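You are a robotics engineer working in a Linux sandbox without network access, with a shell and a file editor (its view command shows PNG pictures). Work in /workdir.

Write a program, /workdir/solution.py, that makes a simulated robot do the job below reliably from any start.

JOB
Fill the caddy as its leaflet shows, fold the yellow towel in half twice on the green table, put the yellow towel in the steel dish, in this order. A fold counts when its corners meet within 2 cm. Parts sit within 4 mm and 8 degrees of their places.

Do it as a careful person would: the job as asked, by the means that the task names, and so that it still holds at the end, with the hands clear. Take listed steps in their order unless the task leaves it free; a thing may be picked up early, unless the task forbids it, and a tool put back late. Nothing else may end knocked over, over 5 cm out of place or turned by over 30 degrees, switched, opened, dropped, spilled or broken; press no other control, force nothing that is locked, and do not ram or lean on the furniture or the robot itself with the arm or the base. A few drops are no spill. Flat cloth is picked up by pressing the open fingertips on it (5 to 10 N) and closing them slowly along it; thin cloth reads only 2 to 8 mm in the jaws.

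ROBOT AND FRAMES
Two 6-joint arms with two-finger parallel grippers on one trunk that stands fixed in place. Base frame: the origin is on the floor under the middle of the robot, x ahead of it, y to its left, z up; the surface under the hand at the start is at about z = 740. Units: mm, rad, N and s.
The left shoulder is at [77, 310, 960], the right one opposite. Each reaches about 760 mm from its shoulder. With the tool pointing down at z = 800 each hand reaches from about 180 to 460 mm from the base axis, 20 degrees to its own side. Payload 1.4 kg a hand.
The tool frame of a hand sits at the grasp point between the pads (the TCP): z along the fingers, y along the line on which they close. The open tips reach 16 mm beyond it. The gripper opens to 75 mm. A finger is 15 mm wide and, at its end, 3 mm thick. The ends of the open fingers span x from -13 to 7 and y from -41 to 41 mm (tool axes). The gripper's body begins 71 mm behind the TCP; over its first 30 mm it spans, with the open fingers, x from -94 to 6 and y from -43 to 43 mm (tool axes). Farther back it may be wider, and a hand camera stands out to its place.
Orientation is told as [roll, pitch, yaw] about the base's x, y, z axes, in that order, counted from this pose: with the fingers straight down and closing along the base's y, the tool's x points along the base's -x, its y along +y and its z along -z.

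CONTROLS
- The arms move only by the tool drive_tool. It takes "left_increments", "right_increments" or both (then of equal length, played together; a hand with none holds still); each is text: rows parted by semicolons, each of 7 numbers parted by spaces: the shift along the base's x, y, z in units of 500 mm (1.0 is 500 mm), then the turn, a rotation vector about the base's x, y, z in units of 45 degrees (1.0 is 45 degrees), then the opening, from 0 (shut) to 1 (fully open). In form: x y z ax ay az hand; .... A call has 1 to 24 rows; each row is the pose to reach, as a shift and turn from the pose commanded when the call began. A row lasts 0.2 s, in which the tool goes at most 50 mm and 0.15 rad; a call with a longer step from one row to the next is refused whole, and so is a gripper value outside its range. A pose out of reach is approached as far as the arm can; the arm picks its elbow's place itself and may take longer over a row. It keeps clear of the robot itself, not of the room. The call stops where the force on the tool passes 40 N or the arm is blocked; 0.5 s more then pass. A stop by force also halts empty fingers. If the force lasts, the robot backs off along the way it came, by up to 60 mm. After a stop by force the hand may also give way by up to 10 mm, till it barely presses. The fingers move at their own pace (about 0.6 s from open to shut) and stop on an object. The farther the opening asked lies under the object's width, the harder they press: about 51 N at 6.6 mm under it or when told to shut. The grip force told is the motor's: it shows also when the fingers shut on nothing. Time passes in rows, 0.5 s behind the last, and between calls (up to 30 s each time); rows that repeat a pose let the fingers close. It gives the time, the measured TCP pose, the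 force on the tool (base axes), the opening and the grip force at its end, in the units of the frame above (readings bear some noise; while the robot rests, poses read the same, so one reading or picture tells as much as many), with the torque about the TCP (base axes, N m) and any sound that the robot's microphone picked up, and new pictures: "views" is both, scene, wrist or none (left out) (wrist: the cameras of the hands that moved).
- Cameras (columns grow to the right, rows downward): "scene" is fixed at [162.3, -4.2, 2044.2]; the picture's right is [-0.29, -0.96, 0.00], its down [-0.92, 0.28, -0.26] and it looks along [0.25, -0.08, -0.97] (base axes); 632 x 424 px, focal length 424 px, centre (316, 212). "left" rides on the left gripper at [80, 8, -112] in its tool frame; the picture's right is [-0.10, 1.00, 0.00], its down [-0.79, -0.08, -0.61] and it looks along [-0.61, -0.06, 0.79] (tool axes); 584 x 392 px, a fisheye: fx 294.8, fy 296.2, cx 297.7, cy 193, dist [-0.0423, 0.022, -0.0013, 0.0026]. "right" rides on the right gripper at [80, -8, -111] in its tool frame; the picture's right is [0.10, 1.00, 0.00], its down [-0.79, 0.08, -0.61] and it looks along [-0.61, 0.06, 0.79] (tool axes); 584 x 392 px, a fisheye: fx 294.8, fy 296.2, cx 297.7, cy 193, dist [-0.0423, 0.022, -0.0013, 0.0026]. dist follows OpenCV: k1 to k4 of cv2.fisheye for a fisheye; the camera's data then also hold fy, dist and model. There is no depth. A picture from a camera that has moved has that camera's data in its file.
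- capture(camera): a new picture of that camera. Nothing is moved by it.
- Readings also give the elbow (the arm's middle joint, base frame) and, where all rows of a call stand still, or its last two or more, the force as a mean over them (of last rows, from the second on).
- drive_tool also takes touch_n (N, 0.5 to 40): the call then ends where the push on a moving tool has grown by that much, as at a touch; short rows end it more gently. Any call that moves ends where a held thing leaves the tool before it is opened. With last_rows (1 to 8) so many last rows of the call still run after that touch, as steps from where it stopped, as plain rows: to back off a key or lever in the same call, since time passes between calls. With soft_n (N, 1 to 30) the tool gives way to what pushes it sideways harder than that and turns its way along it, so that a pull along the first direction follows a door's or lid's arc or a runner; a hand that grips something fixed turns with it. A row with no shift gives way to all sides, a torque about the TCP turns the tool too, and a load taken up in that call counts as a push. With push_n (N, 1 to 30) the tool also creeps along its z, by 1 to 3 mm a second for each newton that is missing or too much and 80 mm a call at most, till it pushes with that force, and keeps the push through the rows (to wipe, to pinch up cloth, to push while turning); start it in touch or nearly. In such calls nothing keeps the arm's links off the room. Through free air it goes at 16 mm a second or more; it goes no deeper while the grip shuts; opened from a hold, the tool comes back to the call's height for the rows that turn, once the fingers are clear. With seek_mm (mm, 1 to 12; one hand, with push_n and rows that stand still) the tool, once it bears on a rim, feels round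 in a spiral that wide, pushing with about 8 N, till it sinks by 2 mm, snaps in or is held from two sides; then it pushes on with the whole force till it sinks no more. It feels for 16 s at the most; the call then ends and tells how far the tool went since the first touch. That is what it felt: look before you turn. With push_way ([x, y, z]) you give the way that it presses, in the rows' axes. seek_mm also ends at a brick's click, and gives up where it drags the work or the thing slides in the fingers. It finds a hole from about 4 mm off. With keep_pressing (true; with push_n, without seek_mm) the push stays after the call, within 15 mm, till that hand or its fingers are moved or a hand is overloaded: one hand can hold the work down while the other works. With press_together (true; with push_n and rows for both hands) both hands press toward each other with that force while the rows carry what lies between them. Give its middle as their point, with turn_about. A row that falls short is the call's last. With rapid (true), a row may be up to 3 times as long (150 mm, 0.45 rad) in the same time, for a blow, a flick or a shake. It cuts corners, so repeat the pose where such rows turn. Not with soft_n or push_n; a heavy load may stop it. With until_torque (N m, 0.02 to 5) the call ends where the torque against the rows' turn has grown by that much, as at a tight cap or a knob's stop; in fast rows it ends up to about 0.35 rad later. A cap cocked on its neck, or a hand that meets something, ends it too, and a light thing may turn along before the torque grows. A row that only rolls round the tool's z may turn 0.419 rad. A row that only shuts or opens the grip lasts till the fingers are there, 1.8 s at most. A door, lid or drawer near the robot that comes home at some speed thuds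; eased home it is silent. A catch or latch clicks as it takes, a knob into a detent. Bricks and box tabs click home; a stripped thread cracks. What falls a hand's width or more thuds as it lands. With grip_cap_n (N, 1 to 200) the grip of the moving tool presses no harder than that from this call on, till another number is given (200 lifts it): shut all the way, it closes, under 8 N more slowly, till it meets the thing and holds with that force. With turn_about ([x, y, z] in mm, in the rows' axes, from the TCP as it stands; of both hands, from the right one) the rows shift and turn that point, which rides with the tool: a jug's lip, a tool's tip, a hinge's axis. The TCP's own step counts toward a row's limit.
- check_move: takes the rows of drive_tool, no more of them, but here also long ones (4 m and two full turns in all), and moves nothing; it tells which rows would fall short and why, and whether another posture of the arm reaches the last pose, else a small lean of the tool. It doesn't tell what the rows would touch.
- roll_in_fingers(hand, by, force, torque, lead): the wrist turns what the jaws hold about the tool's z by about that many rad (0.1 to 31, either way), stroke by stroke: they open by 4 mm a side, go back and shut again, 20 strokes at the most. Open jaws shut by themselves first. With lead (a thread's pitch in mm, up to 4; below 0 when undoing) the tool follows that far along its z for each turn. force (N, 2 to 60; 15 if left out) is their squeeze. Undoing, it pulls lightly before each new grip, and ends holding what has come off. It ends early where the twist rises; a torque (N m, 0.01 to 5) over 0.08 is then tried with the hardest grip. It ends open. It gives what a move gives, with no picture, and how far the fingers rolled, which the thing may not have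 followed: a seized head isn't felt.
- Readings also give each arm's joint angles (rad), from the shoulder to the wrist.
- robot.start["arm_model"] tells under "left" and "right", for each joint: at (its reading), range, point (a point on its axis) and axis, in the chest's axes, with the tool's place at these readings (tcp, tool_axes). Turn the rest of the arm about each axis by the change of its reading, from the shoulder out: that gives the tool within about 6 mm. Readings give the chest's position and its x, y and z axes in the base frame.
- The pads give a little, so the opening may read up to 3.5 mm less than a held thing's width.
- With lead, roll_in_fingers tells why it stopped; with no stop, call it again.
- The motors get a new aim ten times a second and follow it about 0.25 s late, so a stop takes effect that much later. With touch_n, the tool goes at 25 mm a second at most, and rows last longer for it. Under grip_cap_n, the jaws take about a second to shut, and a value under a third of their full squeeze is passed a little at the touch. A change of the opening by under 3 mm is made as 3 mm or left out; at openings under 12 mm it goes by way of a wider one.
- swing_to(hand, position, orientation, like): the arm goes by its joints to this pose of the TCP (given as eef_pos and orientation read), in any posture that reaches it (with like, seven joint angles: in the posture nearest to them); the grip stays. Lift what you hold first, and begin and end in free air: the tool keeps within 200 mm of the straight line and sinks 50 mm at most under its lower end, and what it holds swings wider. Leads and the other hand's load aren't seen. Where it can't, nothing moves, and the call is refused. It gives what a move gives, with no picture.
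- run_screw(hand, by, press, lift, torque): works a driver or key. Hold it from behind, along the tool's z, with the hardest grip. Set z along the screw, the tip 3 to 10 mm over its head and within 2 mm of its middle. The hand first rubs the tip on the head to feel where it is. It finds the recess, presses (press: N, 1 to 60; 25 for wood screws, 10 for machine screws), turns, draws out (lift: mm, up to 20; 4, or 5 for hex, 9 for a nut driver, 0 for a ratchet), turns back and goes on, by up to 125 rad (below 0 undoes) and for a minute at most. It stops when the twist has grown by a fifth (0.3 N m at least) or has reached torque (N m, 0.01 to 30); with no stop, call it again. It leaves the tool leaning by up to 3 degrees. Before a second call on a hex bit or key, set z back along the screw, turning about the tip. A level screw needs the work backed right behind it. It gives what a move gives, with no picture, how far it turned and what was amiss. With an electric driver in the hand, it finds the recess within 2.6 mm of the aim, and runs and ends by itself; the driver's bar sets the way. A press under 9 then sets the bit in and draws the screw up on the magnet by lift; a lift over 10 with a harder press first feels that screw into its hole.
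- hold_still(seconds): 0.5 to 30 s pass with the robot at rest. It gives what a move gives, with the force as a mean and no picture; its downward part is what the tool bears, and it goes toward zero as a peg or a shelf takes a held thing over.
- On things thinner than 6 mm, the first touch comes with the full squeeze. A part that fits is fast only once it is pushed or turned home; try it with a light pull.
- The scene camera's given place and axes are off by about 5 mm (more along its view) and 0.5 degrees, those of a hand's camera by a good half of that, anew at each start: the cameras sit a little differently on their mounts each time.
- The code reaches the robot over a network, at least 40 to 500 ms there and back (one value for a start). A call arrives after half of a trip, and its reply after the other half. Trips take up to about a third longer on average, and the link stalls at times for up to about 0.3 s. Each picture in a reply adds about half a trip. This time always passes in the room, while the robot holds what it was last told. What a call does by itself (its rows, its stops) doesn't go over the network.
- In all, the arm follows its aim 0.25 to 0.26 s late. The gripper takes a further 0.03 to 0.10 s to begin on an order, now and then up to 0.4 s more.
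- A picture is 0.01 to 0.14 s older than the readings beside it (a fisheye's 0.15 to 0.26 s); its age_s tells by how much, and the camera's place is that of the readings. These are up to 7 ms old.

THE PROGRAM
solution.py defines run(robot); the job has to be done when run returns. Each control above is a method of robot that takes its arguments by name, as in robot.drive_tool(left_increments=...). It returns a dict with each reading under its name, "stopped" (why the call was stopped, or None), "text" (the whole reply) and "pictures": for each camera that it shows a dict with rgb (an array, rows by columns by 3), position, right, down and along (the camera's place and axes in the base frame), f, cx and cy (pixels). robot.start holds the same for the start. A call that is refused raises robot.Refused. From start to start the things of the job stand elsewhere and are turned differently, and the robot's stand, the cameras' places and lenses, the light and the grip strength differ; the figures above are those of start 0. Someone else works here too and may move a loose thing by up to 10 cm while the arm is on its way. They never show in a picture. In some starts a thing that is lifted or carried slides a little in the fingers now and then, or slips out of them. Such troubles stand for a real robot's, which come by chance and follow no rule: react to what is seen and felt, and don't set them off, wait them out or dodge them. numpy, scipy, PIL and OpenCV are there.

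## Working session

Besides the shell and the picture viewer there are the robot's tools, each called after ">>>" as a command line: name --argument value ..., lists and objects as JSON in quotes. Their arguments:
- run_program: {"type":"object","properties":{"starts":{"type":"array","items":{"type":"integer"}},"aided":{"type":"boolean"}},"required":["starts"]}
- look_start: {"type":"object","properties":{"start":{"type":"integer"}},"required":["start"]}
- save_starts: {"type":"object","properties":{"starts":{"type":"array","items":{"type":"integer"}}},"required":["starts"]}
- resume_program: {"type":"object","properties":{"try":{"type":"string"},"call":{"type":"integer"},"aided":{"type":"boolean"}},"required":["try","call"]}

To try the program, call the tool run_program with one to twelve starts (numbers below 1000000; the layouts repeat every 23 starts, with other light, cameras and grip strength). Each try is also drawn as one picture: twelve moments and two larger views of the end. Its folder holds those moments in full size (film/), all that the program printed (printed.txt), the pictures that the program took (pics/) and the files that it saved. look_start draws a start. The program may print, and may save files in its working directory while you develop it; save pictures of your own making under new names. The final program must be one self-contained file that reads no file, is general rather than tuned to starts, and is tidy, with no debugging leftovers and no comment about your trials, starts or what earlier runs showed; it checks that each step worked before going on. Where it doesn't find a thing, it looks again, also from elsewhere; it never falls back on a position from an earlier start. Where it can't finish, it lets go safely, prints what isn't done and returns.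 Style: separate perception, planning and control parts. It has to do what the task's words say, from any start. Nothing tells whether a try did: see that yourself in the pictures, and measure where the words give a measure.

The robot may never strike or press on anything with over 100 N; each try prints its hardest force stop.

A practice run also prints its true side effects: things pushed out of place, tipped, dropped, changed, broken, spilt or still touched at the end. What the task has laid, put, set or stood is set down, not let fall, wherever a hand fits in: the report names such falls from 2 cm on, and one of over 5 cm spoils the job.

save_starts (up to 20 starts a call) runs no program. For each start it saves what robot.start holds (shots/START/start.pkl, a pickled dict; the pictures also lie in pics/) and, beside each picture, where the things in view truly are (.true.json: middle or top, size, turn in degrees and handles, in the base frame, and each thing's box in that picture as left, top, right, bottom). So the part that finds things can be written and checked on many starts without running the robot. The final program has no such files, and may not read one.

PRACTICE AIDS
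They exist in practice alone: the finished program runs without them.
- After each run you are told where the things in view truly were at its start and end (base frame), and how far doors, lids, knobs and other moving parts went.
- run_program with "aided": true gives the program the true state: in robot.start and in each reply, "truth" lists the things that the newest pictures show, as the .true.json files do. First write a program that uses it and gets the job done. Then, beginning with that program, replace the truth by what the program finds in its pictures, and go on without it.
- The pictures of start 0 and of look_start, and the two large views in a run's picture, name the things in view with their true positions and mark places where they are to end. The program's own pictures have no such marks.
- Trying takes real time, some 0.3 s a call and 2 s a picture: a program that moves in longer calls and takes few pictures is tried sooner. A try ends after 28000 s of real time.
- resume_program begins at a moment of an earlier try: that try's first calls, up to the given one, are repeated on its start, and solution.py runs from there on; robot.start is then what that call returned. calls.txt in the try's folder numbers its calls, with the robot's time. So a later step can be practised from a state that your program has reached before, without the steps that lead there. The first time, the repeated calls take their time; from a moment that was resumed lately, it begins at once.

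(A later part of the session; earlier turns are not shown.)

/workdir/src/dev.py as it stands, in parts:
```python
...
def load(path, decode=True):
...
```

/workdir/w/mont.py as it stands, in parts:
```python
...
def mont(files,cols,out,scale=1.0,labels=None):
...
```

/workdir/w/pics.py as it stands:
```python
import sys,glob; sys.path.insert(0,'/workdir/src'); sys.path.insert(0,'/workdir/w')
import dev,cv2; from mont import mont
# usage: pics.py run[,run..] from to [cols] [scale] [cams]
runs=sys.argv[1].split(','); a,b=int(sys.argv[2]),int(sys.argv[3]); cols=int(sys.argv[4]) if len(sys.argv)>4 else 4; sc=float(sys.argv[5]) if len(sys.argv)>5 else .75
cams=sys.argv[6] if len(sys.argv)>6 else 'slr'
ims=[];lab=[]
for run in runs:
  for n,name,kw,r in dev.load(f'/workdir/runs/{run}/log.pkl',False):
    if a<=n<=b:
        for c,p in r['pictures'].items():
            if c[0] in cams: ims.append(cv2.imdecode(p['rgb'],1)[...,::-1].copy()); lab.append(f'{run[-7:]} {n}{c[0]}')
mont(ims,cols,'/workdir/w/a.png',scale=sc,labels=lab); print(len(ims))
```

```bash
cd /workdir && ls -d runs/01[3-9]_* | wc -l; grep -H "slipped" runs/01*/printed.txt | cut -c1-120; cat > w/slips.py <<'EOF'
import sys,glob; sys.path.insert(0,'/workdir/src')
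import dev,numpy as np,os
for r in sorted(glob.glob('/workdir/runs/01[3-9]_*')):
    if not os.path.exists(r+'/log.pkl'): continue
    L=dev.load(r+'/log.pkl',False); picks=sum('gripped' in l for l in open(r+'/dbg.txt')) if os.path.exists(r+'/dbg.txt') else -1
    out=[]
    for (n0,_,_,p),(n,name,kw,rep) in zip(L,L[1:]):
        if 'left the tool' in (rep.get('stopped') or ''):
            s='left' if '(left' in rep['stopped'] else 'right'
            if rep[s+'_eef_pos'][2]>790: out.append((n,s,p[s+'_grip_width'],rep['stopped'][11:17],round(rep[s+'_eef_pos'][2])))
    print(r[14:],picks,*out,end=' | ')
EOF
python w/slips.py
```

```text
45
runs/016_start7/printed.txt:Trying again: the bowl has slipped out of the fingers.
runs/018_start7/printed.txt:Trying again: the bowl has slipped out of the fingers.
runs/019_start37/printed.txt:Trying again: the flask has slipped out of the fingers.
runs/019_start38/printed.txt:Trying again: the bowl has slipped out of the fingers.
runs/019_start42/printed.txt:Trying again: the flask has slipped out of the fingers.
013_start0 7 | 013_start20 8 | 013_start3 8 | 013_start5 8 | 014_start20 0 | 014_start5 0 | 015_start0 3 | 015_start12 2 | 015_start5 3 | 015_start8 3 | 016_start0 10 | 016_start12 8 | 016_start14 2 | 016_start16 2 | 016_start17 2 | 016_start20 8 | 016_start3 2 | 016_start5 8 | Traceback (most recent call last):
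  File "/workdir/w/slips.py", line 10, in <module>
    if rep[s+'_eef_pos'][2]>790: out.append((n,s,p[s+'_grip_width'],rep['stopped'][11:17],round(rep[s+'_eef_pos'][2])))
                                                 ~^^^^^^^^^^^^^^^^^
KeyError: 'left_grip_width'
```

```bash
cd /workdir && python - <<'EOF'
import sys; sys.path.insert(0,'/workdir/src'); sys.path.insert(0,'/workdir/w')
import dev,cv2,numpy as np; from mont import mont
ims=[];lab=[]
for run,a,b in (('019_start37',104,113),('019_start38',21,30),('019_start42',109,122)):
  k=0
  for n,name,kw,r in dev.load(f'/workdir/runs/{run}/log.pkl',False):
    if a<=n<=b:
        for c,p in r['pictures'].items():
            if k<4: ims.append(cv2.imdecode(p['rgb'],1)[...,::-1].copy()); lab.append(f'{run[-2:]} {n}{c[0]}'); k+=1
        if n in (105,22): print(r['text'][:700]); 
        for t in r.get('truth') or []:
            if (run[-2:]=='37' and 'flask' in t['name'] or run[-2:]=='38' and 'lather bowl' in t['name'] or run[-2:]=='42' and 'flask' in t['name']): print(run,n,{k:v for k,v in t.items() if k not in('box','name')})
  while k<4: ims.append(np.zeros((9,9,3),np.uint8)); lab.append(''); k+=1
mont(ims,4,'/workdir/w/a.png',scale=.8,labels=lab)
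EOF
```

```text
019_start37 104 {'centre': [471.0, 214.0, 785.0], 'size': [36.0, 36.0, 90.0], 'yaw': 92.0, 'tilt': 0, 'foot_top_z': [740.0, 830.0]}
t: 212.2
left_eef_pos: [461.3, 205.9, 914.1]
left_orientation: [-0.007, -0.103, -0.249]
left_wrist_force: [0.8, 0.9, -1.6]
left_ft_torque: [0.0, -0.03, 0.01]
left_grip_width: 0.0
left_finger_force: 41.6
left_joint angles: [0.229, 0.649, 0.0, 1.213, 1.178, 1.56, -0.021]
left_elbow: [235.0, 259.0, 1170.0]
right_eef_pos: [261.7, -523.2, 961.1]
right_orientation: [-0.061, -0.105, -0.806]
right_wrist_force: [1.1, -0.3, 0.4]
right_ft_torque: [0.01, 0.0, -0.02]
right_grip_width: 75.1
right_finger_force: 0.1
right_joint angles: [-0.803, 0.182, 0.0, 1.691, 1.166, 1.634, 0.003]
right_elbow: [107.2, -348.9, 1219.9]
left joints allow a turn about the tool's z of: [2.094, -2.094]
chest position: [0.1, 0.
019_start37 105 {'centre': [458.0, 276.0, 758.0], 'size': [36.0, 36.0, 90.0], 'yaw': 6.0, 'tilt': 90, 'foot_top_z': [737.0, 779.0]}
019_start37 106 {'centre': [458.0, 276.0, 758.0], 'size': [36.0, 36.0, 90.0], 'yaw': 6.0, 'tilt': 90, 'foot_top_z': [737.0, 779.0]}
019_start37 107 {'centre': [458.0, 276.0, 758.0], 'size': [36.0, 36.0, 90.0], 'yaw': 6.0, 'tilt': 90, 'foot_top_z': [737.0, 779.0]}
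019_start37 108 {'centre': [458.0, 276.0, 758.0], 'size': [36.0, 36.0, 90.0], 'yaw': 6.0, 'tilt': 90, 'foot_top_z': [737.0, 779.0]}
019_start37 109 {'centre': [458.0, 276.0, 758.0], 'size': [36.0, 36.0, 90.0], 'yaw': 6.0, 'tilt': 90, 'foot_top_z': [737.0, 779.0]}
019_start37 110 {'centre': [458.0, 276.0, 758.0], 'size': [36.0, 36.0, 90.0], 'yaw': 6.0, 'tilt': 90, 'foot_top_z': [737.0, 779.0]}
019_start37 111 {'centre': [458.0, 276.0, 758.0], 'size': [36.0, 36.0, 90.0], 'yaw': 6.0, 'tilt': 90, 'foot_top_z': [737.0, 779.0]}
019_start37 112 {'centre': [458.0, 276.0, 758.0], 'size': [36.0, 36.0, 90.0], 'yaw': 6.0, 'tilt': 90, 'foot_top_z': [737.0, 779.0]}
019_start37 113 {'centre': [458.0, 276.0, 758.0], 'size': [36.0, 36.0, 90.0], 'yaw': 6.0, 'tilt': 90, 'foot_top_z': [737.0, 779.0]}
019_start38 21 {'centre': [342.0, 448.0, 761.0], 'size': [58.0, 57.0, 42.0], 'yaw': 41.0, 'tilt': 0, 'foot_top_z': [740.0, 782.0]}
t: 43.5
left_eef_pos: [352.2, 365.2, 838.6]
left_orientation: [-0.007, -0.142, 0.263]
left_wrist_force: [-2.5, 0.0, -0.2]
left_ft_torque: [0.04, -0.03, 0.03]
left_grip_width: 0.0
left_finger_force: 37.8
left_joint angles: [-0.225, 0.283, 0.0, 2.073, 0.644, 1.569, 0.038]
left_elbow: [151.2, 321.0, 1212.8]
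right_eef_pos: [272.9, -522.5, 960.2]
right_orientation: [0.007, -0.114, -0.885]
right_wrist_force: [1.1, -0.4, -0.7]
right_ft_torque: [0.03, 0.04, 0.0]
right_grip_width: 75.0
right_finger_force: 0.1
right_joint angles: [-0.817, 0.199, 0.0, 1.67, 1.157, 1.571, 0.068]
right_elbow: [108.9, -352.9, 1219.0]
left joints allow a turn about the tool's z of: [2.094, -2.094]
chest position: [0.0, -0.
019_start38 22 {'centre': [340.0, 442.0, 767.0], 'size': [58.0, 57.0, 42.0], 'yaw': 21.0, 'tilt': 75, 'foot_top_z': [728.0, 806.0]}
019_start38 23 {'centre': [339.0, 443.0, 767.0], 'size': [58.0, 57.0, 42.0], 'yaw': 21.0, 'tilt': 77, 'foot_top_z': [728.0, 805.0]}
019_start38 24 {'centre': [339.0, 443.0, 767.0], 'size': [58.0, 57.0, 42.0], 'yaw': 21.0, 'tilt': 77, 'foot_top_z': [728.0, 805.0]}
019_start38 25 {'centre': [339.0, 443.0, 767.0], 'size': [58.0, 57.0, 42.0], 'yaw': 21.0, 'tilt': 77, 'foot_top_z': [728.0, 805.0]}
019_start38 26 {'centre': [339.0, 443.0, 767.0], 'size': [58.0, 57.0, 42.0], 'yaw': 21.0, 'tilt': 77, 'foot_top_z': [728.0, 805.0]}
019_start38 27 {'centre': [339.0, 443.0, 767.0], 'size': [58.0, 57.0, 42.0], 'yaw': 21.0, 'tilt': 77, 'foot_top_z': [728.0, 805.0]}
019_start38 28 {'centre': [339.0, 443.0, 767.0], 'size': [58.0, 57.0, 42.0], 'yaw': 21.0, 'tilt': 77, 'foot_top_z': [728.0, 805.0]}
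019_start38 29 {'centre': [339.0, 443.0, 767.0], 'size': [58.0, 57.0, 42.0], 'yaw': 21.0, 'tilt': 77, 'foot_top_z': [728.0, 805.0]}
019_start38 30 {'centre': [339.0, 443.0, 767.0], 'size': [58.0, 57.0, 42.0], 'yaw': 21.0, 'tilt': 77, 'foot_top_z': [728.0, 805.0]}
019_start42 109 {'centre': [323.0, 228.0, 817.0], 'size': [36.0, 36.0, 90.0], 'yaw': 113.0, 'tilt': 0, 'foot_top_z': [772.0, 863.0]}
019_start42 110 {'centre': [329.0, 227.0, 802.0], 'size': [36.0, 36.0, 90.0], 'yaw': 113.0, 'tilt': 0, 'foot_top_z': [757.0, 847.0]}
019_start42 111 {'centre': [327.0, 228.0, 792.0], 'size': [36.0, 36.0, 90.0], 'yaw': 113.0, 'tilt': 0, 'foot_top_z': [747.0, 837.0]}
019_start42 112 {'centre': [327.0, 228.0, 792.0], 'size': [36.0, 36.0, 90.0], 'yaw': 113.0, 'tilt': 0, 'foot_top_z': [747.0, 837.0]}
019_start42 113 {'centre': [327.0, 228.0, 792.0], 'size': [36.0, 36.0, 90.0], 'yaw': 113.0, 'tilt': 0, 'foot_top_z': [747.0, 837.0]}
019_start42 114 {'centre': [327.0, 228.0, 792.0], 'size': [36.0, 36.0, 90.0], 'yaw': 113.0, 'tilt': 0, 'foot_top_z': [747.0, 837.0]}
019_start42 115 {'centre': [327.0, 228.0, 792.0], 'size': [36.0, 36.0, 90.0], 'yaw': 113.0, 'tilt': 0, 'foot_top_z': [747.0, 837.0]}
019_start42 116 {'centre': [327.0, 228.0, 792.0], 'size': [36.0, 36.0, 90.0], 'yaw': 113.0, 'tilt': 0, 'foot_top_z': [747.0, 837.0]}
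019_start42 117 {'centre': [327.0, 228.0, 792.0], 'size': [36.0, 36.0, 90.0], 'yaw': 113.0, 'tilt': 0, 'foot_top_z': [747.0, 837.0]}
019_start42 118 {'centre': [327.0, 228.0, 792.0], 'size': [36.0, 36.0, 90.0], 'yaw': 113.0, 'tilt': 0, 'foot_top_z': [747.0, 837.0]}
019_start42 119 {'centre': [327.0, 228.0, 792.0], 'size': [36.0, 36.0, 90.0], 'yaw': 113.0, 'tilt': 0, 'foot_top_z': [747.0, 837.0]}
019_start42 120 {'centre': [327.0, 228.0, 792.0], 'size': [36.0, 36.0, 90.0], 'yaw': 113.0, 'tilt': 0, 'foot_top_z': [747.0, 837.0]}
019_start42 121 {'centre': [327.0, 228.0, 792.0], 'size': [36.0, 36.0, 90.0], 'yaw': 113.0, 'tilt': 0, 'foot_top_z': [747.0, 837.0]}
019_start42 122 {'centre': [328.0, 227.0, 792.0], 'size': [36.0, 36.0, 90.0], 'yaw': 112.0, 'tilt': 0, 'foot_top_z': [747.0, 837.0]}
```

View /workdir/w/a.png

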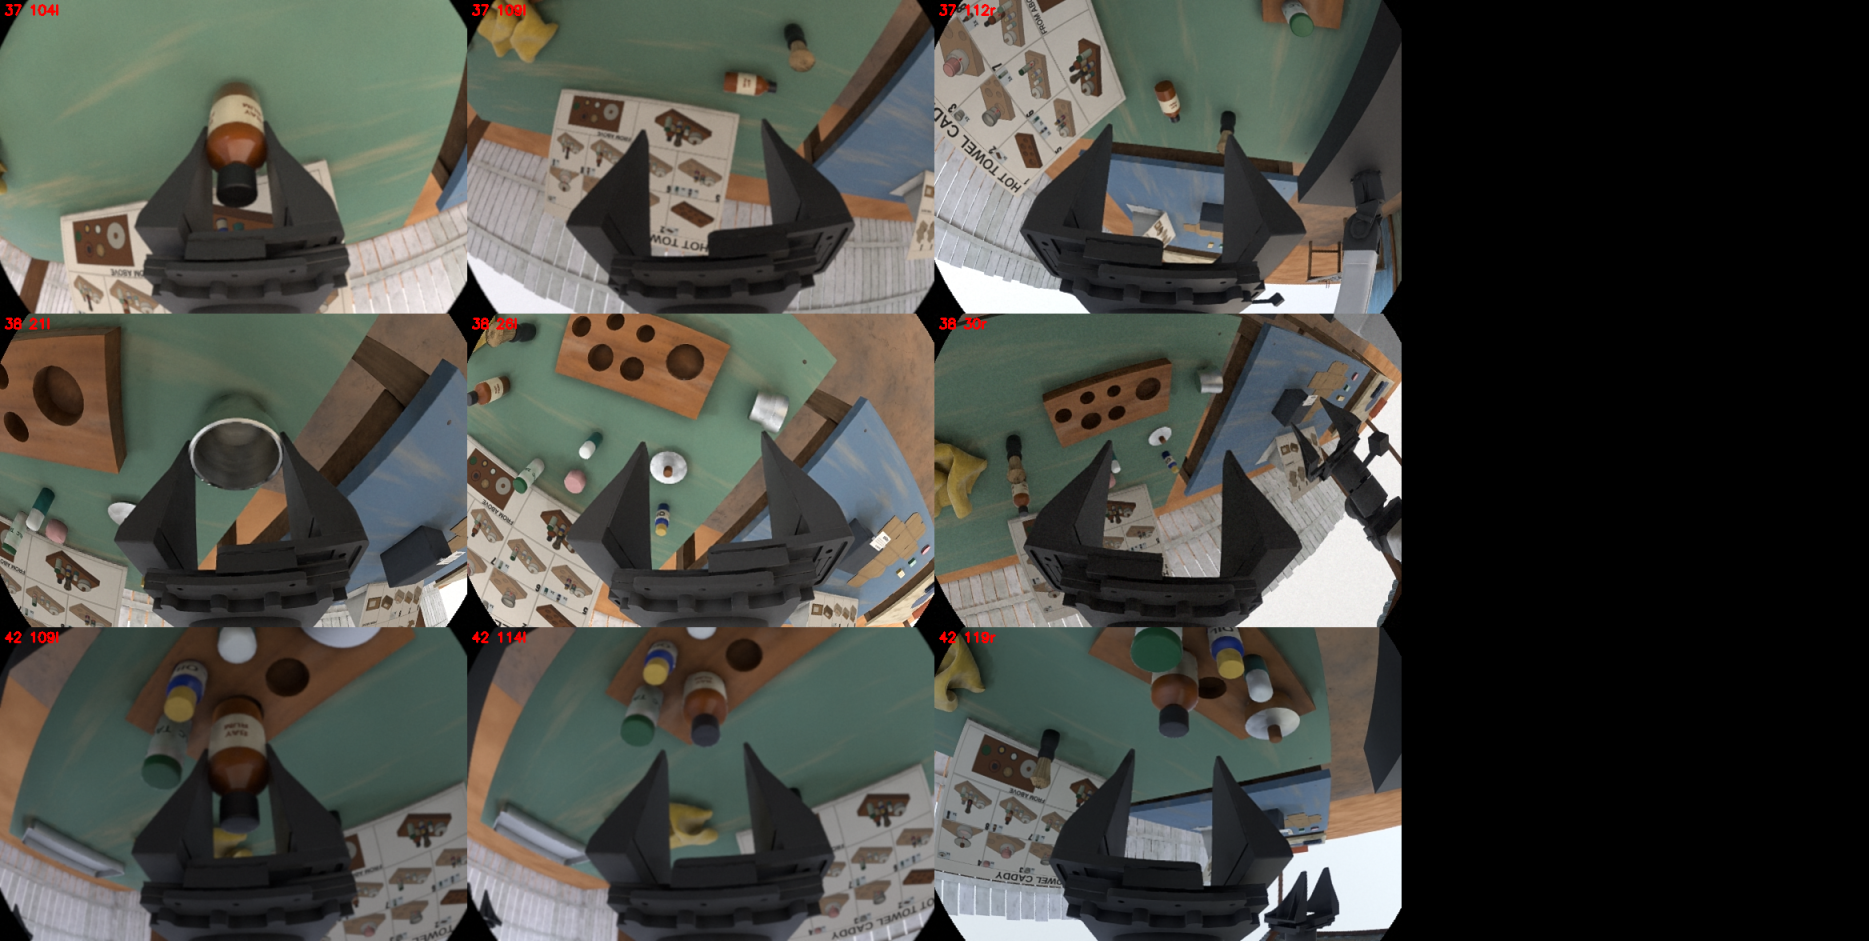

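```bash
cd /workdir && sed -n '/^2[4-9][0-9] hems/,$p' runs/019_start35/dbg.txt | grep -v renew | cut -c1-170 | sed 's/corners //' | tail -48
```

```text
245 hems [[476, 87, 743], [355, 10, 745], [471, -234, 746], [523, -4, 743]] open 0.57 top 783.0  
245    [(array([361.4,  18.5]), array([ 486.8, -227.2]), 1.7)] maxgap 321.0 e10 [-121.  -77.    2.] e23 [ -52. -230.    3.] e03 [-47.  91.   0.]
248 sight left (array([ 0.7,  0.4, -0.3]), 0.8475355478094467)
254 pinch left 40.0 6.0 tilt 0.0 width 5.2
258 sight right (array([-7.7,  4.9,  0.3]), 0.39529436781954935)
264 pinch right 40.0 6.0 tilt 11.4 width 2.9
268 hang [[262, 36, 756], [264, 12, 1091], [276, -243, 1101], [276, -218, 743]] open 0.12 top 1125.0  
268    hands [ 286.1    5.2 1106.8] [ 288.3 -221.2 1108.7] e10 [  2. -24. 335.] e23 [  0. -25. 358.]
271 apex [[289, 51, 743], [507, 11, 855], [521, -245, 872], [288, -223, 743]] open 0.67 top 882.0  
271    hands [530.5   8.3 869.5] [ 540.1 -218.5  878.1] e10 [218. -40. 112.] e23 [233. -22. 129.]
274 lower left (array([276.6,  56.4, 743. ]), 0.6193276444058723, array([ 6.9, -7.2, -0. ]))
275 lower right (array([ 261.8, -207.4,  743.1]), 1.7679160959875801, array([ 8.3,  5.6, -0. ]))
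275 near [[289, 51, 743], [349, 17, 789], [365, -246, 796], [288, -223, 743]] open 0.53 top 807.0  
275    hands [376.3   8.4 796.1] [ 379.6 -221.8  798.8] e10 [ 60. -34.  46.] e23 [ 77. -23.  53.]
279 hang [[276, 40, 753], [265, 12, 1091], [274, -245, 1102], [255, -234, 743]] open 0.1 top 1121.0  
279    hands [ 287.8    6.7 1107. ] [ 286.4 -223.1 1109.8] e10 [-11. -28. 338.] e23 [ 19. -11. 359.]
282 apex [[267, 43, 743], [507, 10, 858], [519, -247, 870], [247, -232, 743]] open 0.71 top 882.0  
282    hands [530.7   6.9 872.8] [ 541.2 -220.   879.8] e10 [240. -33. 115.] e23 [272. -15. 127.]
285 lower left (array([272.4,  47.9, 743. ]), 0.3538309240283118, array([ 6.7, -7.4, -0. ]))
286 lower right (array([ 257.8, -227.8,  743.1]), 0.49558258814665523, array([ 7.3,  6.9, -0. ]))
286 near [[267, 43, 743], [348, 18, 788], [363, -247, 795], [247, -233, 743]] open 0.57 top 805.0  
286    hands [373.1   8.5 794.6] [ 377.5 -223.   798.6] e10 [ 81. -25.  45.] e23 [116. -14.  52.]
288 lower left (array([272.6,  48. , 743. ]), 0.48732202533465124, array([ 6.7, -7.4, -0. ]))
289 lower right (array([ 259.1, -227.8,  743. ]), 0.6021375207571175, array([ 7.2,  6.9, -0. ]))
297 left [[263, 46, 743], [270, 31, 750], [262, -236, 747], [240, -229, 743]] open 0.52 top 764.0  
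297    hands [290.8  22.9 787. ] [ 275.8 -213.3  789.5] e10 [  7. -15.   7.] e23 [22. -7.  4.]
302 f1 [[263, 46, 743], [270, 31, 750], [262, -236, 747], [240, -229, 743]] open 0.52 top 764.0  
302    [363.8 -93.3 743. ] 207 293 -3 maxgap 282.0 e10 [  7. -15.   7.] e23 [22. -7.  4.] e03 [ 23. 275.   0.]
302 saved f1
311 pinch right 52 11 tilt 0.08 width 6.7
314 mid [[266, -80, 820], [271, -104, 845], [262, -230, 747], [240, -224, 743]] open 0.31 top 846.0  
314    tips [ 344.2 -108.5  819.5] 6.1
317 low [[258, -158, 786], [262, -198, 789], [261, -231, 747], [239, -224, 743]] open 0.28 top 793.0  
317    tips [ 340.  -180.   763.9] 5.8
320 open [[251, -213, 770], [265, -227, 763], [261, -231, 747], [239, -224, 743]] open 0.28 top 796.0  
320    tips [ 340.6 -157.8  788.2] 69.9
323 done [[249, -213, 766], [261, -228, 757], [260, -231, 747], [239, -224, 743]] open 0.28 top 787.0  
323    tips [ 336.1 -240.3  856.2] 69.9
328 f2 [[249, -213, 766], [261, -228, 757], [260, -231, 747], [239, -224, 743]] open 0.28 top 787.0  
328    [ 357.2 -158.8  743. ] 206 149 -3 maxgap 22.0 e10 [ 12. -15.  -9.] e23 [21. -7.  4.] e03 [10. 11. 23.]
328 saved f2
337 pinch right 75 22 tilt 0.09 width 14.5
340 lift [[252, -188, 858], [264, -187, 828], [263, -176, 809], [251, -167, 793]] open 0.14 top 912.0  
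340    tips [ 346.2 -159.5  863.2] 14.2
352 TROUBLE the towel is not where it was
```

```bash
cd /workdir && python w/pics.py 019_start35 290 352 5 0.65
```

```text
19
```

View /workdir/w/a.png

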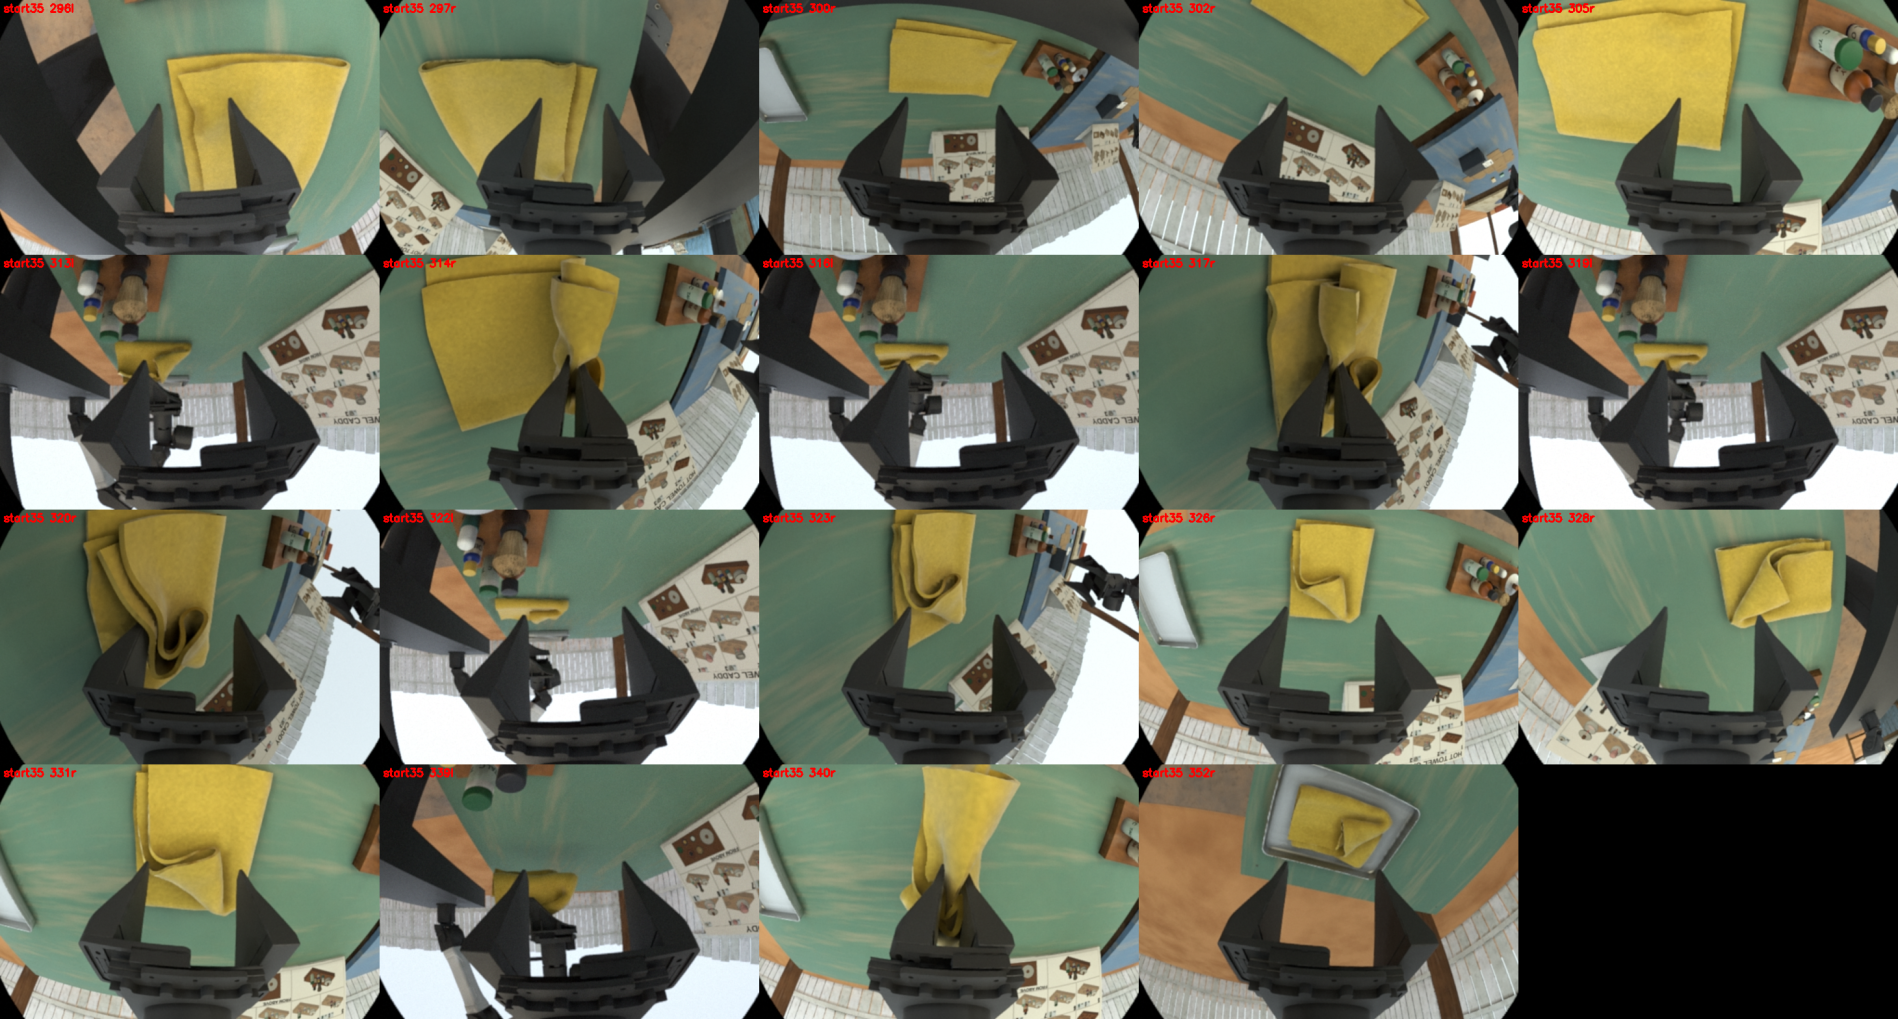

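```bash
cd /workdir && python - <<'EOF'
import sys; sys.path.insert(0,'/workdir/src'); sys.path.insert(0,'/workdir/w')
import dev,cv2,numpy as np,glob; from mont import mont
fs=['019_start34/top_175_hems','019_start43/top_151_hems','019_start44/top_217_f1','019_start35/top_138_hems','019_start36/top_350_f2','019_start45/top_397_f2','019_start44/top_247_f2','019_start36/top_324_f1']
mont([cv2.imread(f'runs/{f}.png') for f in fs],4,'w/a.png',scale=1.5,labels=fs)
EOF
for s in 36 40 44 45; do echo == $s; grep -E "pinch|hang|left corners|lower|lift|hands" runs/019_start$s/dbg.txt | tail -19 | grep -vE "^[0-9]+ (lower|hang).*array" | cut -c1-150 | sed 's/corners //'| grep -E "pinch|lift|left|hang"; done
```

```text
== 36
289 hang [[284, -189, 1079], [306, -217, 761], [281, 33, 759], [288, 39, 1080]] open 0.09 top 1123.0  
300 hang [[295, -187, 1074], [295, -211, 757], [288, 53, 762], [284, 41, 1083]] open 0.08 top 1125.0  
318 left [[334, -207, 748], [283, -224, 743], [277, 50, 745], [289, 42, 750]] open 0.52 top 773.0  
333 pinch right 52 11 tilt 0.06 width 7.0
360 pinch right 75 15 tilt 0.06 width 13.3
363 lift [[328, -158, 820], [285, -151, 797], [292, -189, 865], [298, -185, 833]] open 0.15 top 897.0  
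== 40
222 hang [[294, 53, 757], [284, 12, 1096], [296, -246, 1099], [269, -221, 743]] open 0.1 top 1125.0  
240 left [[302, 53, 743], [311, 41, 753], [290, -223, 749], [269, -224, 743]] open 0.52 top 763.0  
252 pinch right 60 12 tilt 0.05 width 3.9
255 hang [[304, 43, 743], [323, -54, 748], [314, -105, 748], [274, -213, 743]] open 0.36 top 895.0  
276 pinch right 75 15 tilt 0.03 width 16.1
279 lift [[298, -87, 751], [324, -76, 881], [315, -97, 872], [282, -111, 745]] open 0.14 top 906.0  
== 44
138 pinch right 40.0 6.0 tilt 0.0 width 3.5
158 pinch right 40.0 6.0 tilt 0.0 width 4.6
179 pinch left 40.0 6.0 tilt 0.0 width 5.2
189 pinch right 40.0 6.0 tilt 11.4 width 2.6
193 hang [[305, 65, 748], [295, 53, 1094], [300, -207, 1100], [331, -201, 743]] open 0.11 top 1123.0  
211 left [[272, 67, 743], [296, 67, 754], [300, -204, 753], [291, -203, 743]] open 0.48 top 763.0  
225 pinch right 56 11 tilt 0.04 width 8.1
228 hang [[268, -197, 749], [308, -213, 767], [307, -259, 997], [297, -305, 956]] open 0.12 top 1014.0  
256 pinch right 75 15 tilt 0.03 width 10.1
259 lift [[257, -157, 809], [289, -152, 830], [345, -140, 903], [296, -139, 886]] open 0.18 top 918.0  
== 45
270 pinch right 40.0 6.0 tilt 0.0 width 3.7
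294 pinch right 40.0 6.0 tilt 0.0 width 4.0
318 pinch right 40.0 6.0 tilt 0.0 width 3.7
340 pinch left 40.0 6.0 tilt 0.0 width 3.7
349 pinch right 40.0 6.0 tilt 11.4 width 4.0
353 hang [[263, 55, 751], [275, 49, 1093], [295, -203, 1101], [270, -215, 762]] open 0.1 top 1125.0  
371 left [[296, 66, 743], [302, 56, 752], [309, -212, 749], [293, -207, 743]] open 0.52 top 764.0  
382 pinch right 60 12 tilt 0.01 width 7.8
385 hang [[307, -62, 748], [323, -40, 760], [306, -98, 765], [308, -87, 745]] open 0.11 top 896.0  
406 pinch right 75 22 tilt 0.04 width 19.5
409 lift [[309, -110, 834], [322, -95, 866], [337, -127, 844], [312, -121, 865]] open 0.14 top 906.0  
```

View /workdir/w/a.png

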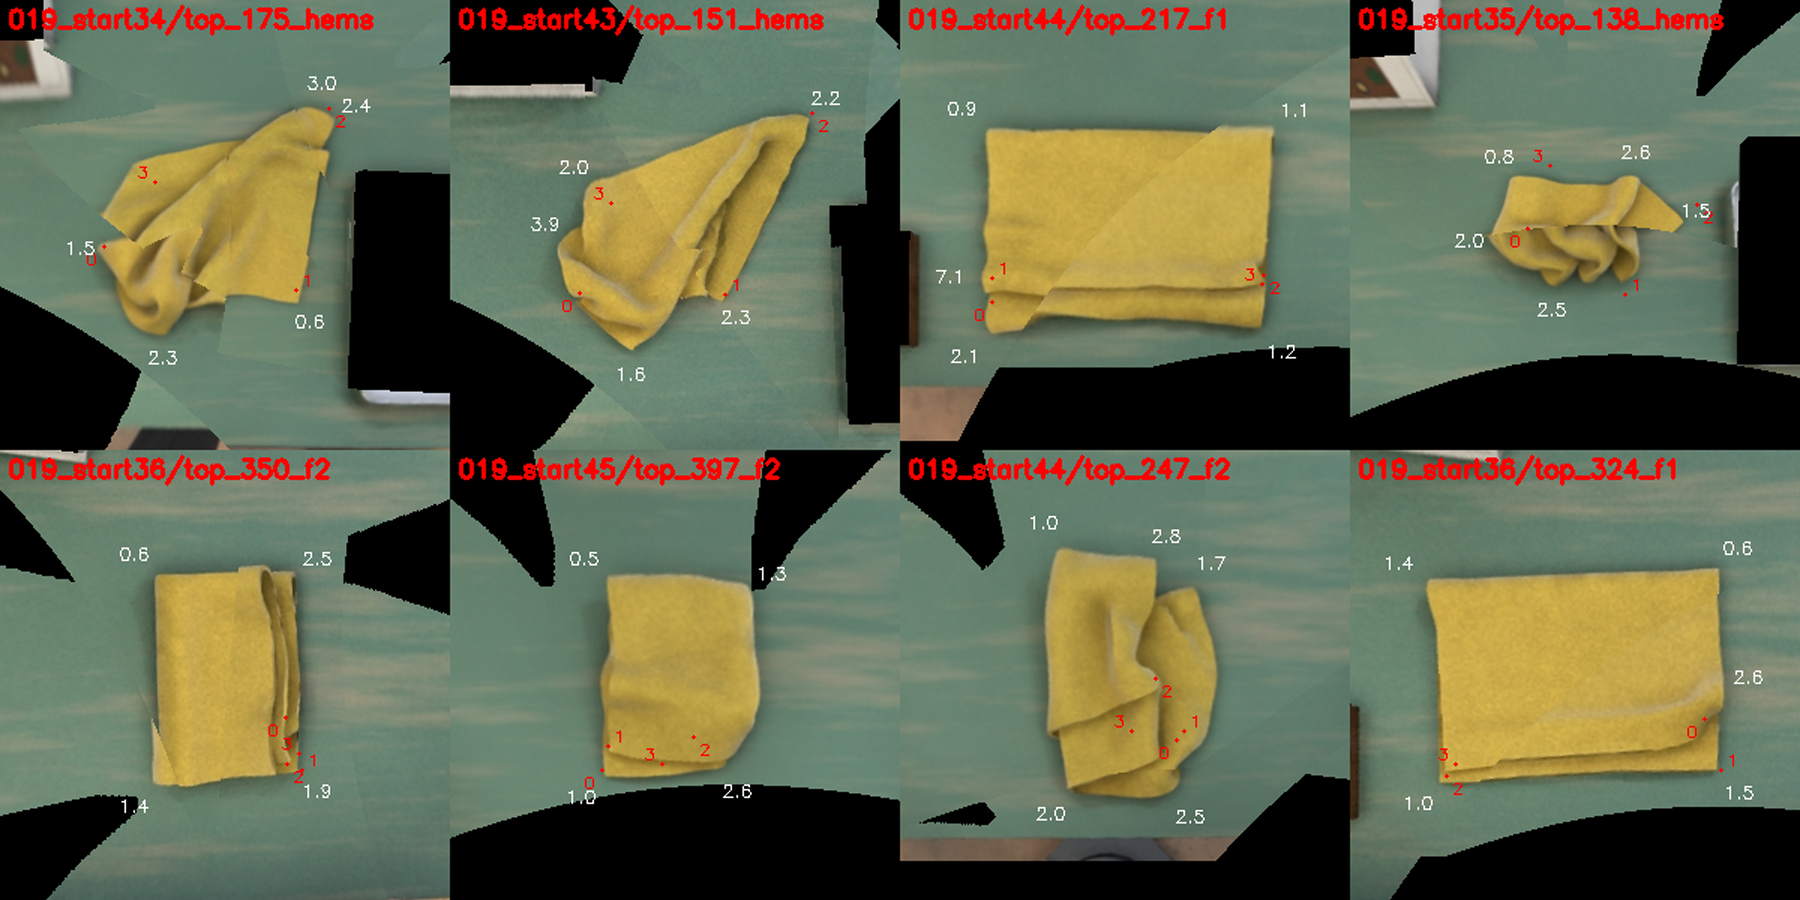

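```bash
cd /workdir; wc -l src/*.py; ls runs | tail -30
```

```text
   218 src/a_geom.py
   502 src/b_calib.py
   358 src/c_things.py
   143 src/d_scene.py
   164 src/d_towel.py
    36 src/dev.py
   160 src/e_cloth.py
   171 src/e_space.py
   179 src/e_transfer.py
   151 src/f_rig.py
   109 src/g_moves.py
   338 src/h_caddy.py
   215 src/i_towel.py
    46 src/m0.py
   101 src/x0.py
    51 src/x1.py
    76 src/x2.py
  3018 total
016_start20
016_start3
016_start5
016_start7
016_start9
017_start9
018_start0
018_start1
018_start10
018_start2
018_start21
018_start3
018_start4
018_start5
018_start6
018_start7
018_start8
018_start9
019_start34
019_start35
019_start36
019_start37
019_start38
019_start39
019_start40
019_start41
019_start42
019_start43
019_start44
019_start45
```

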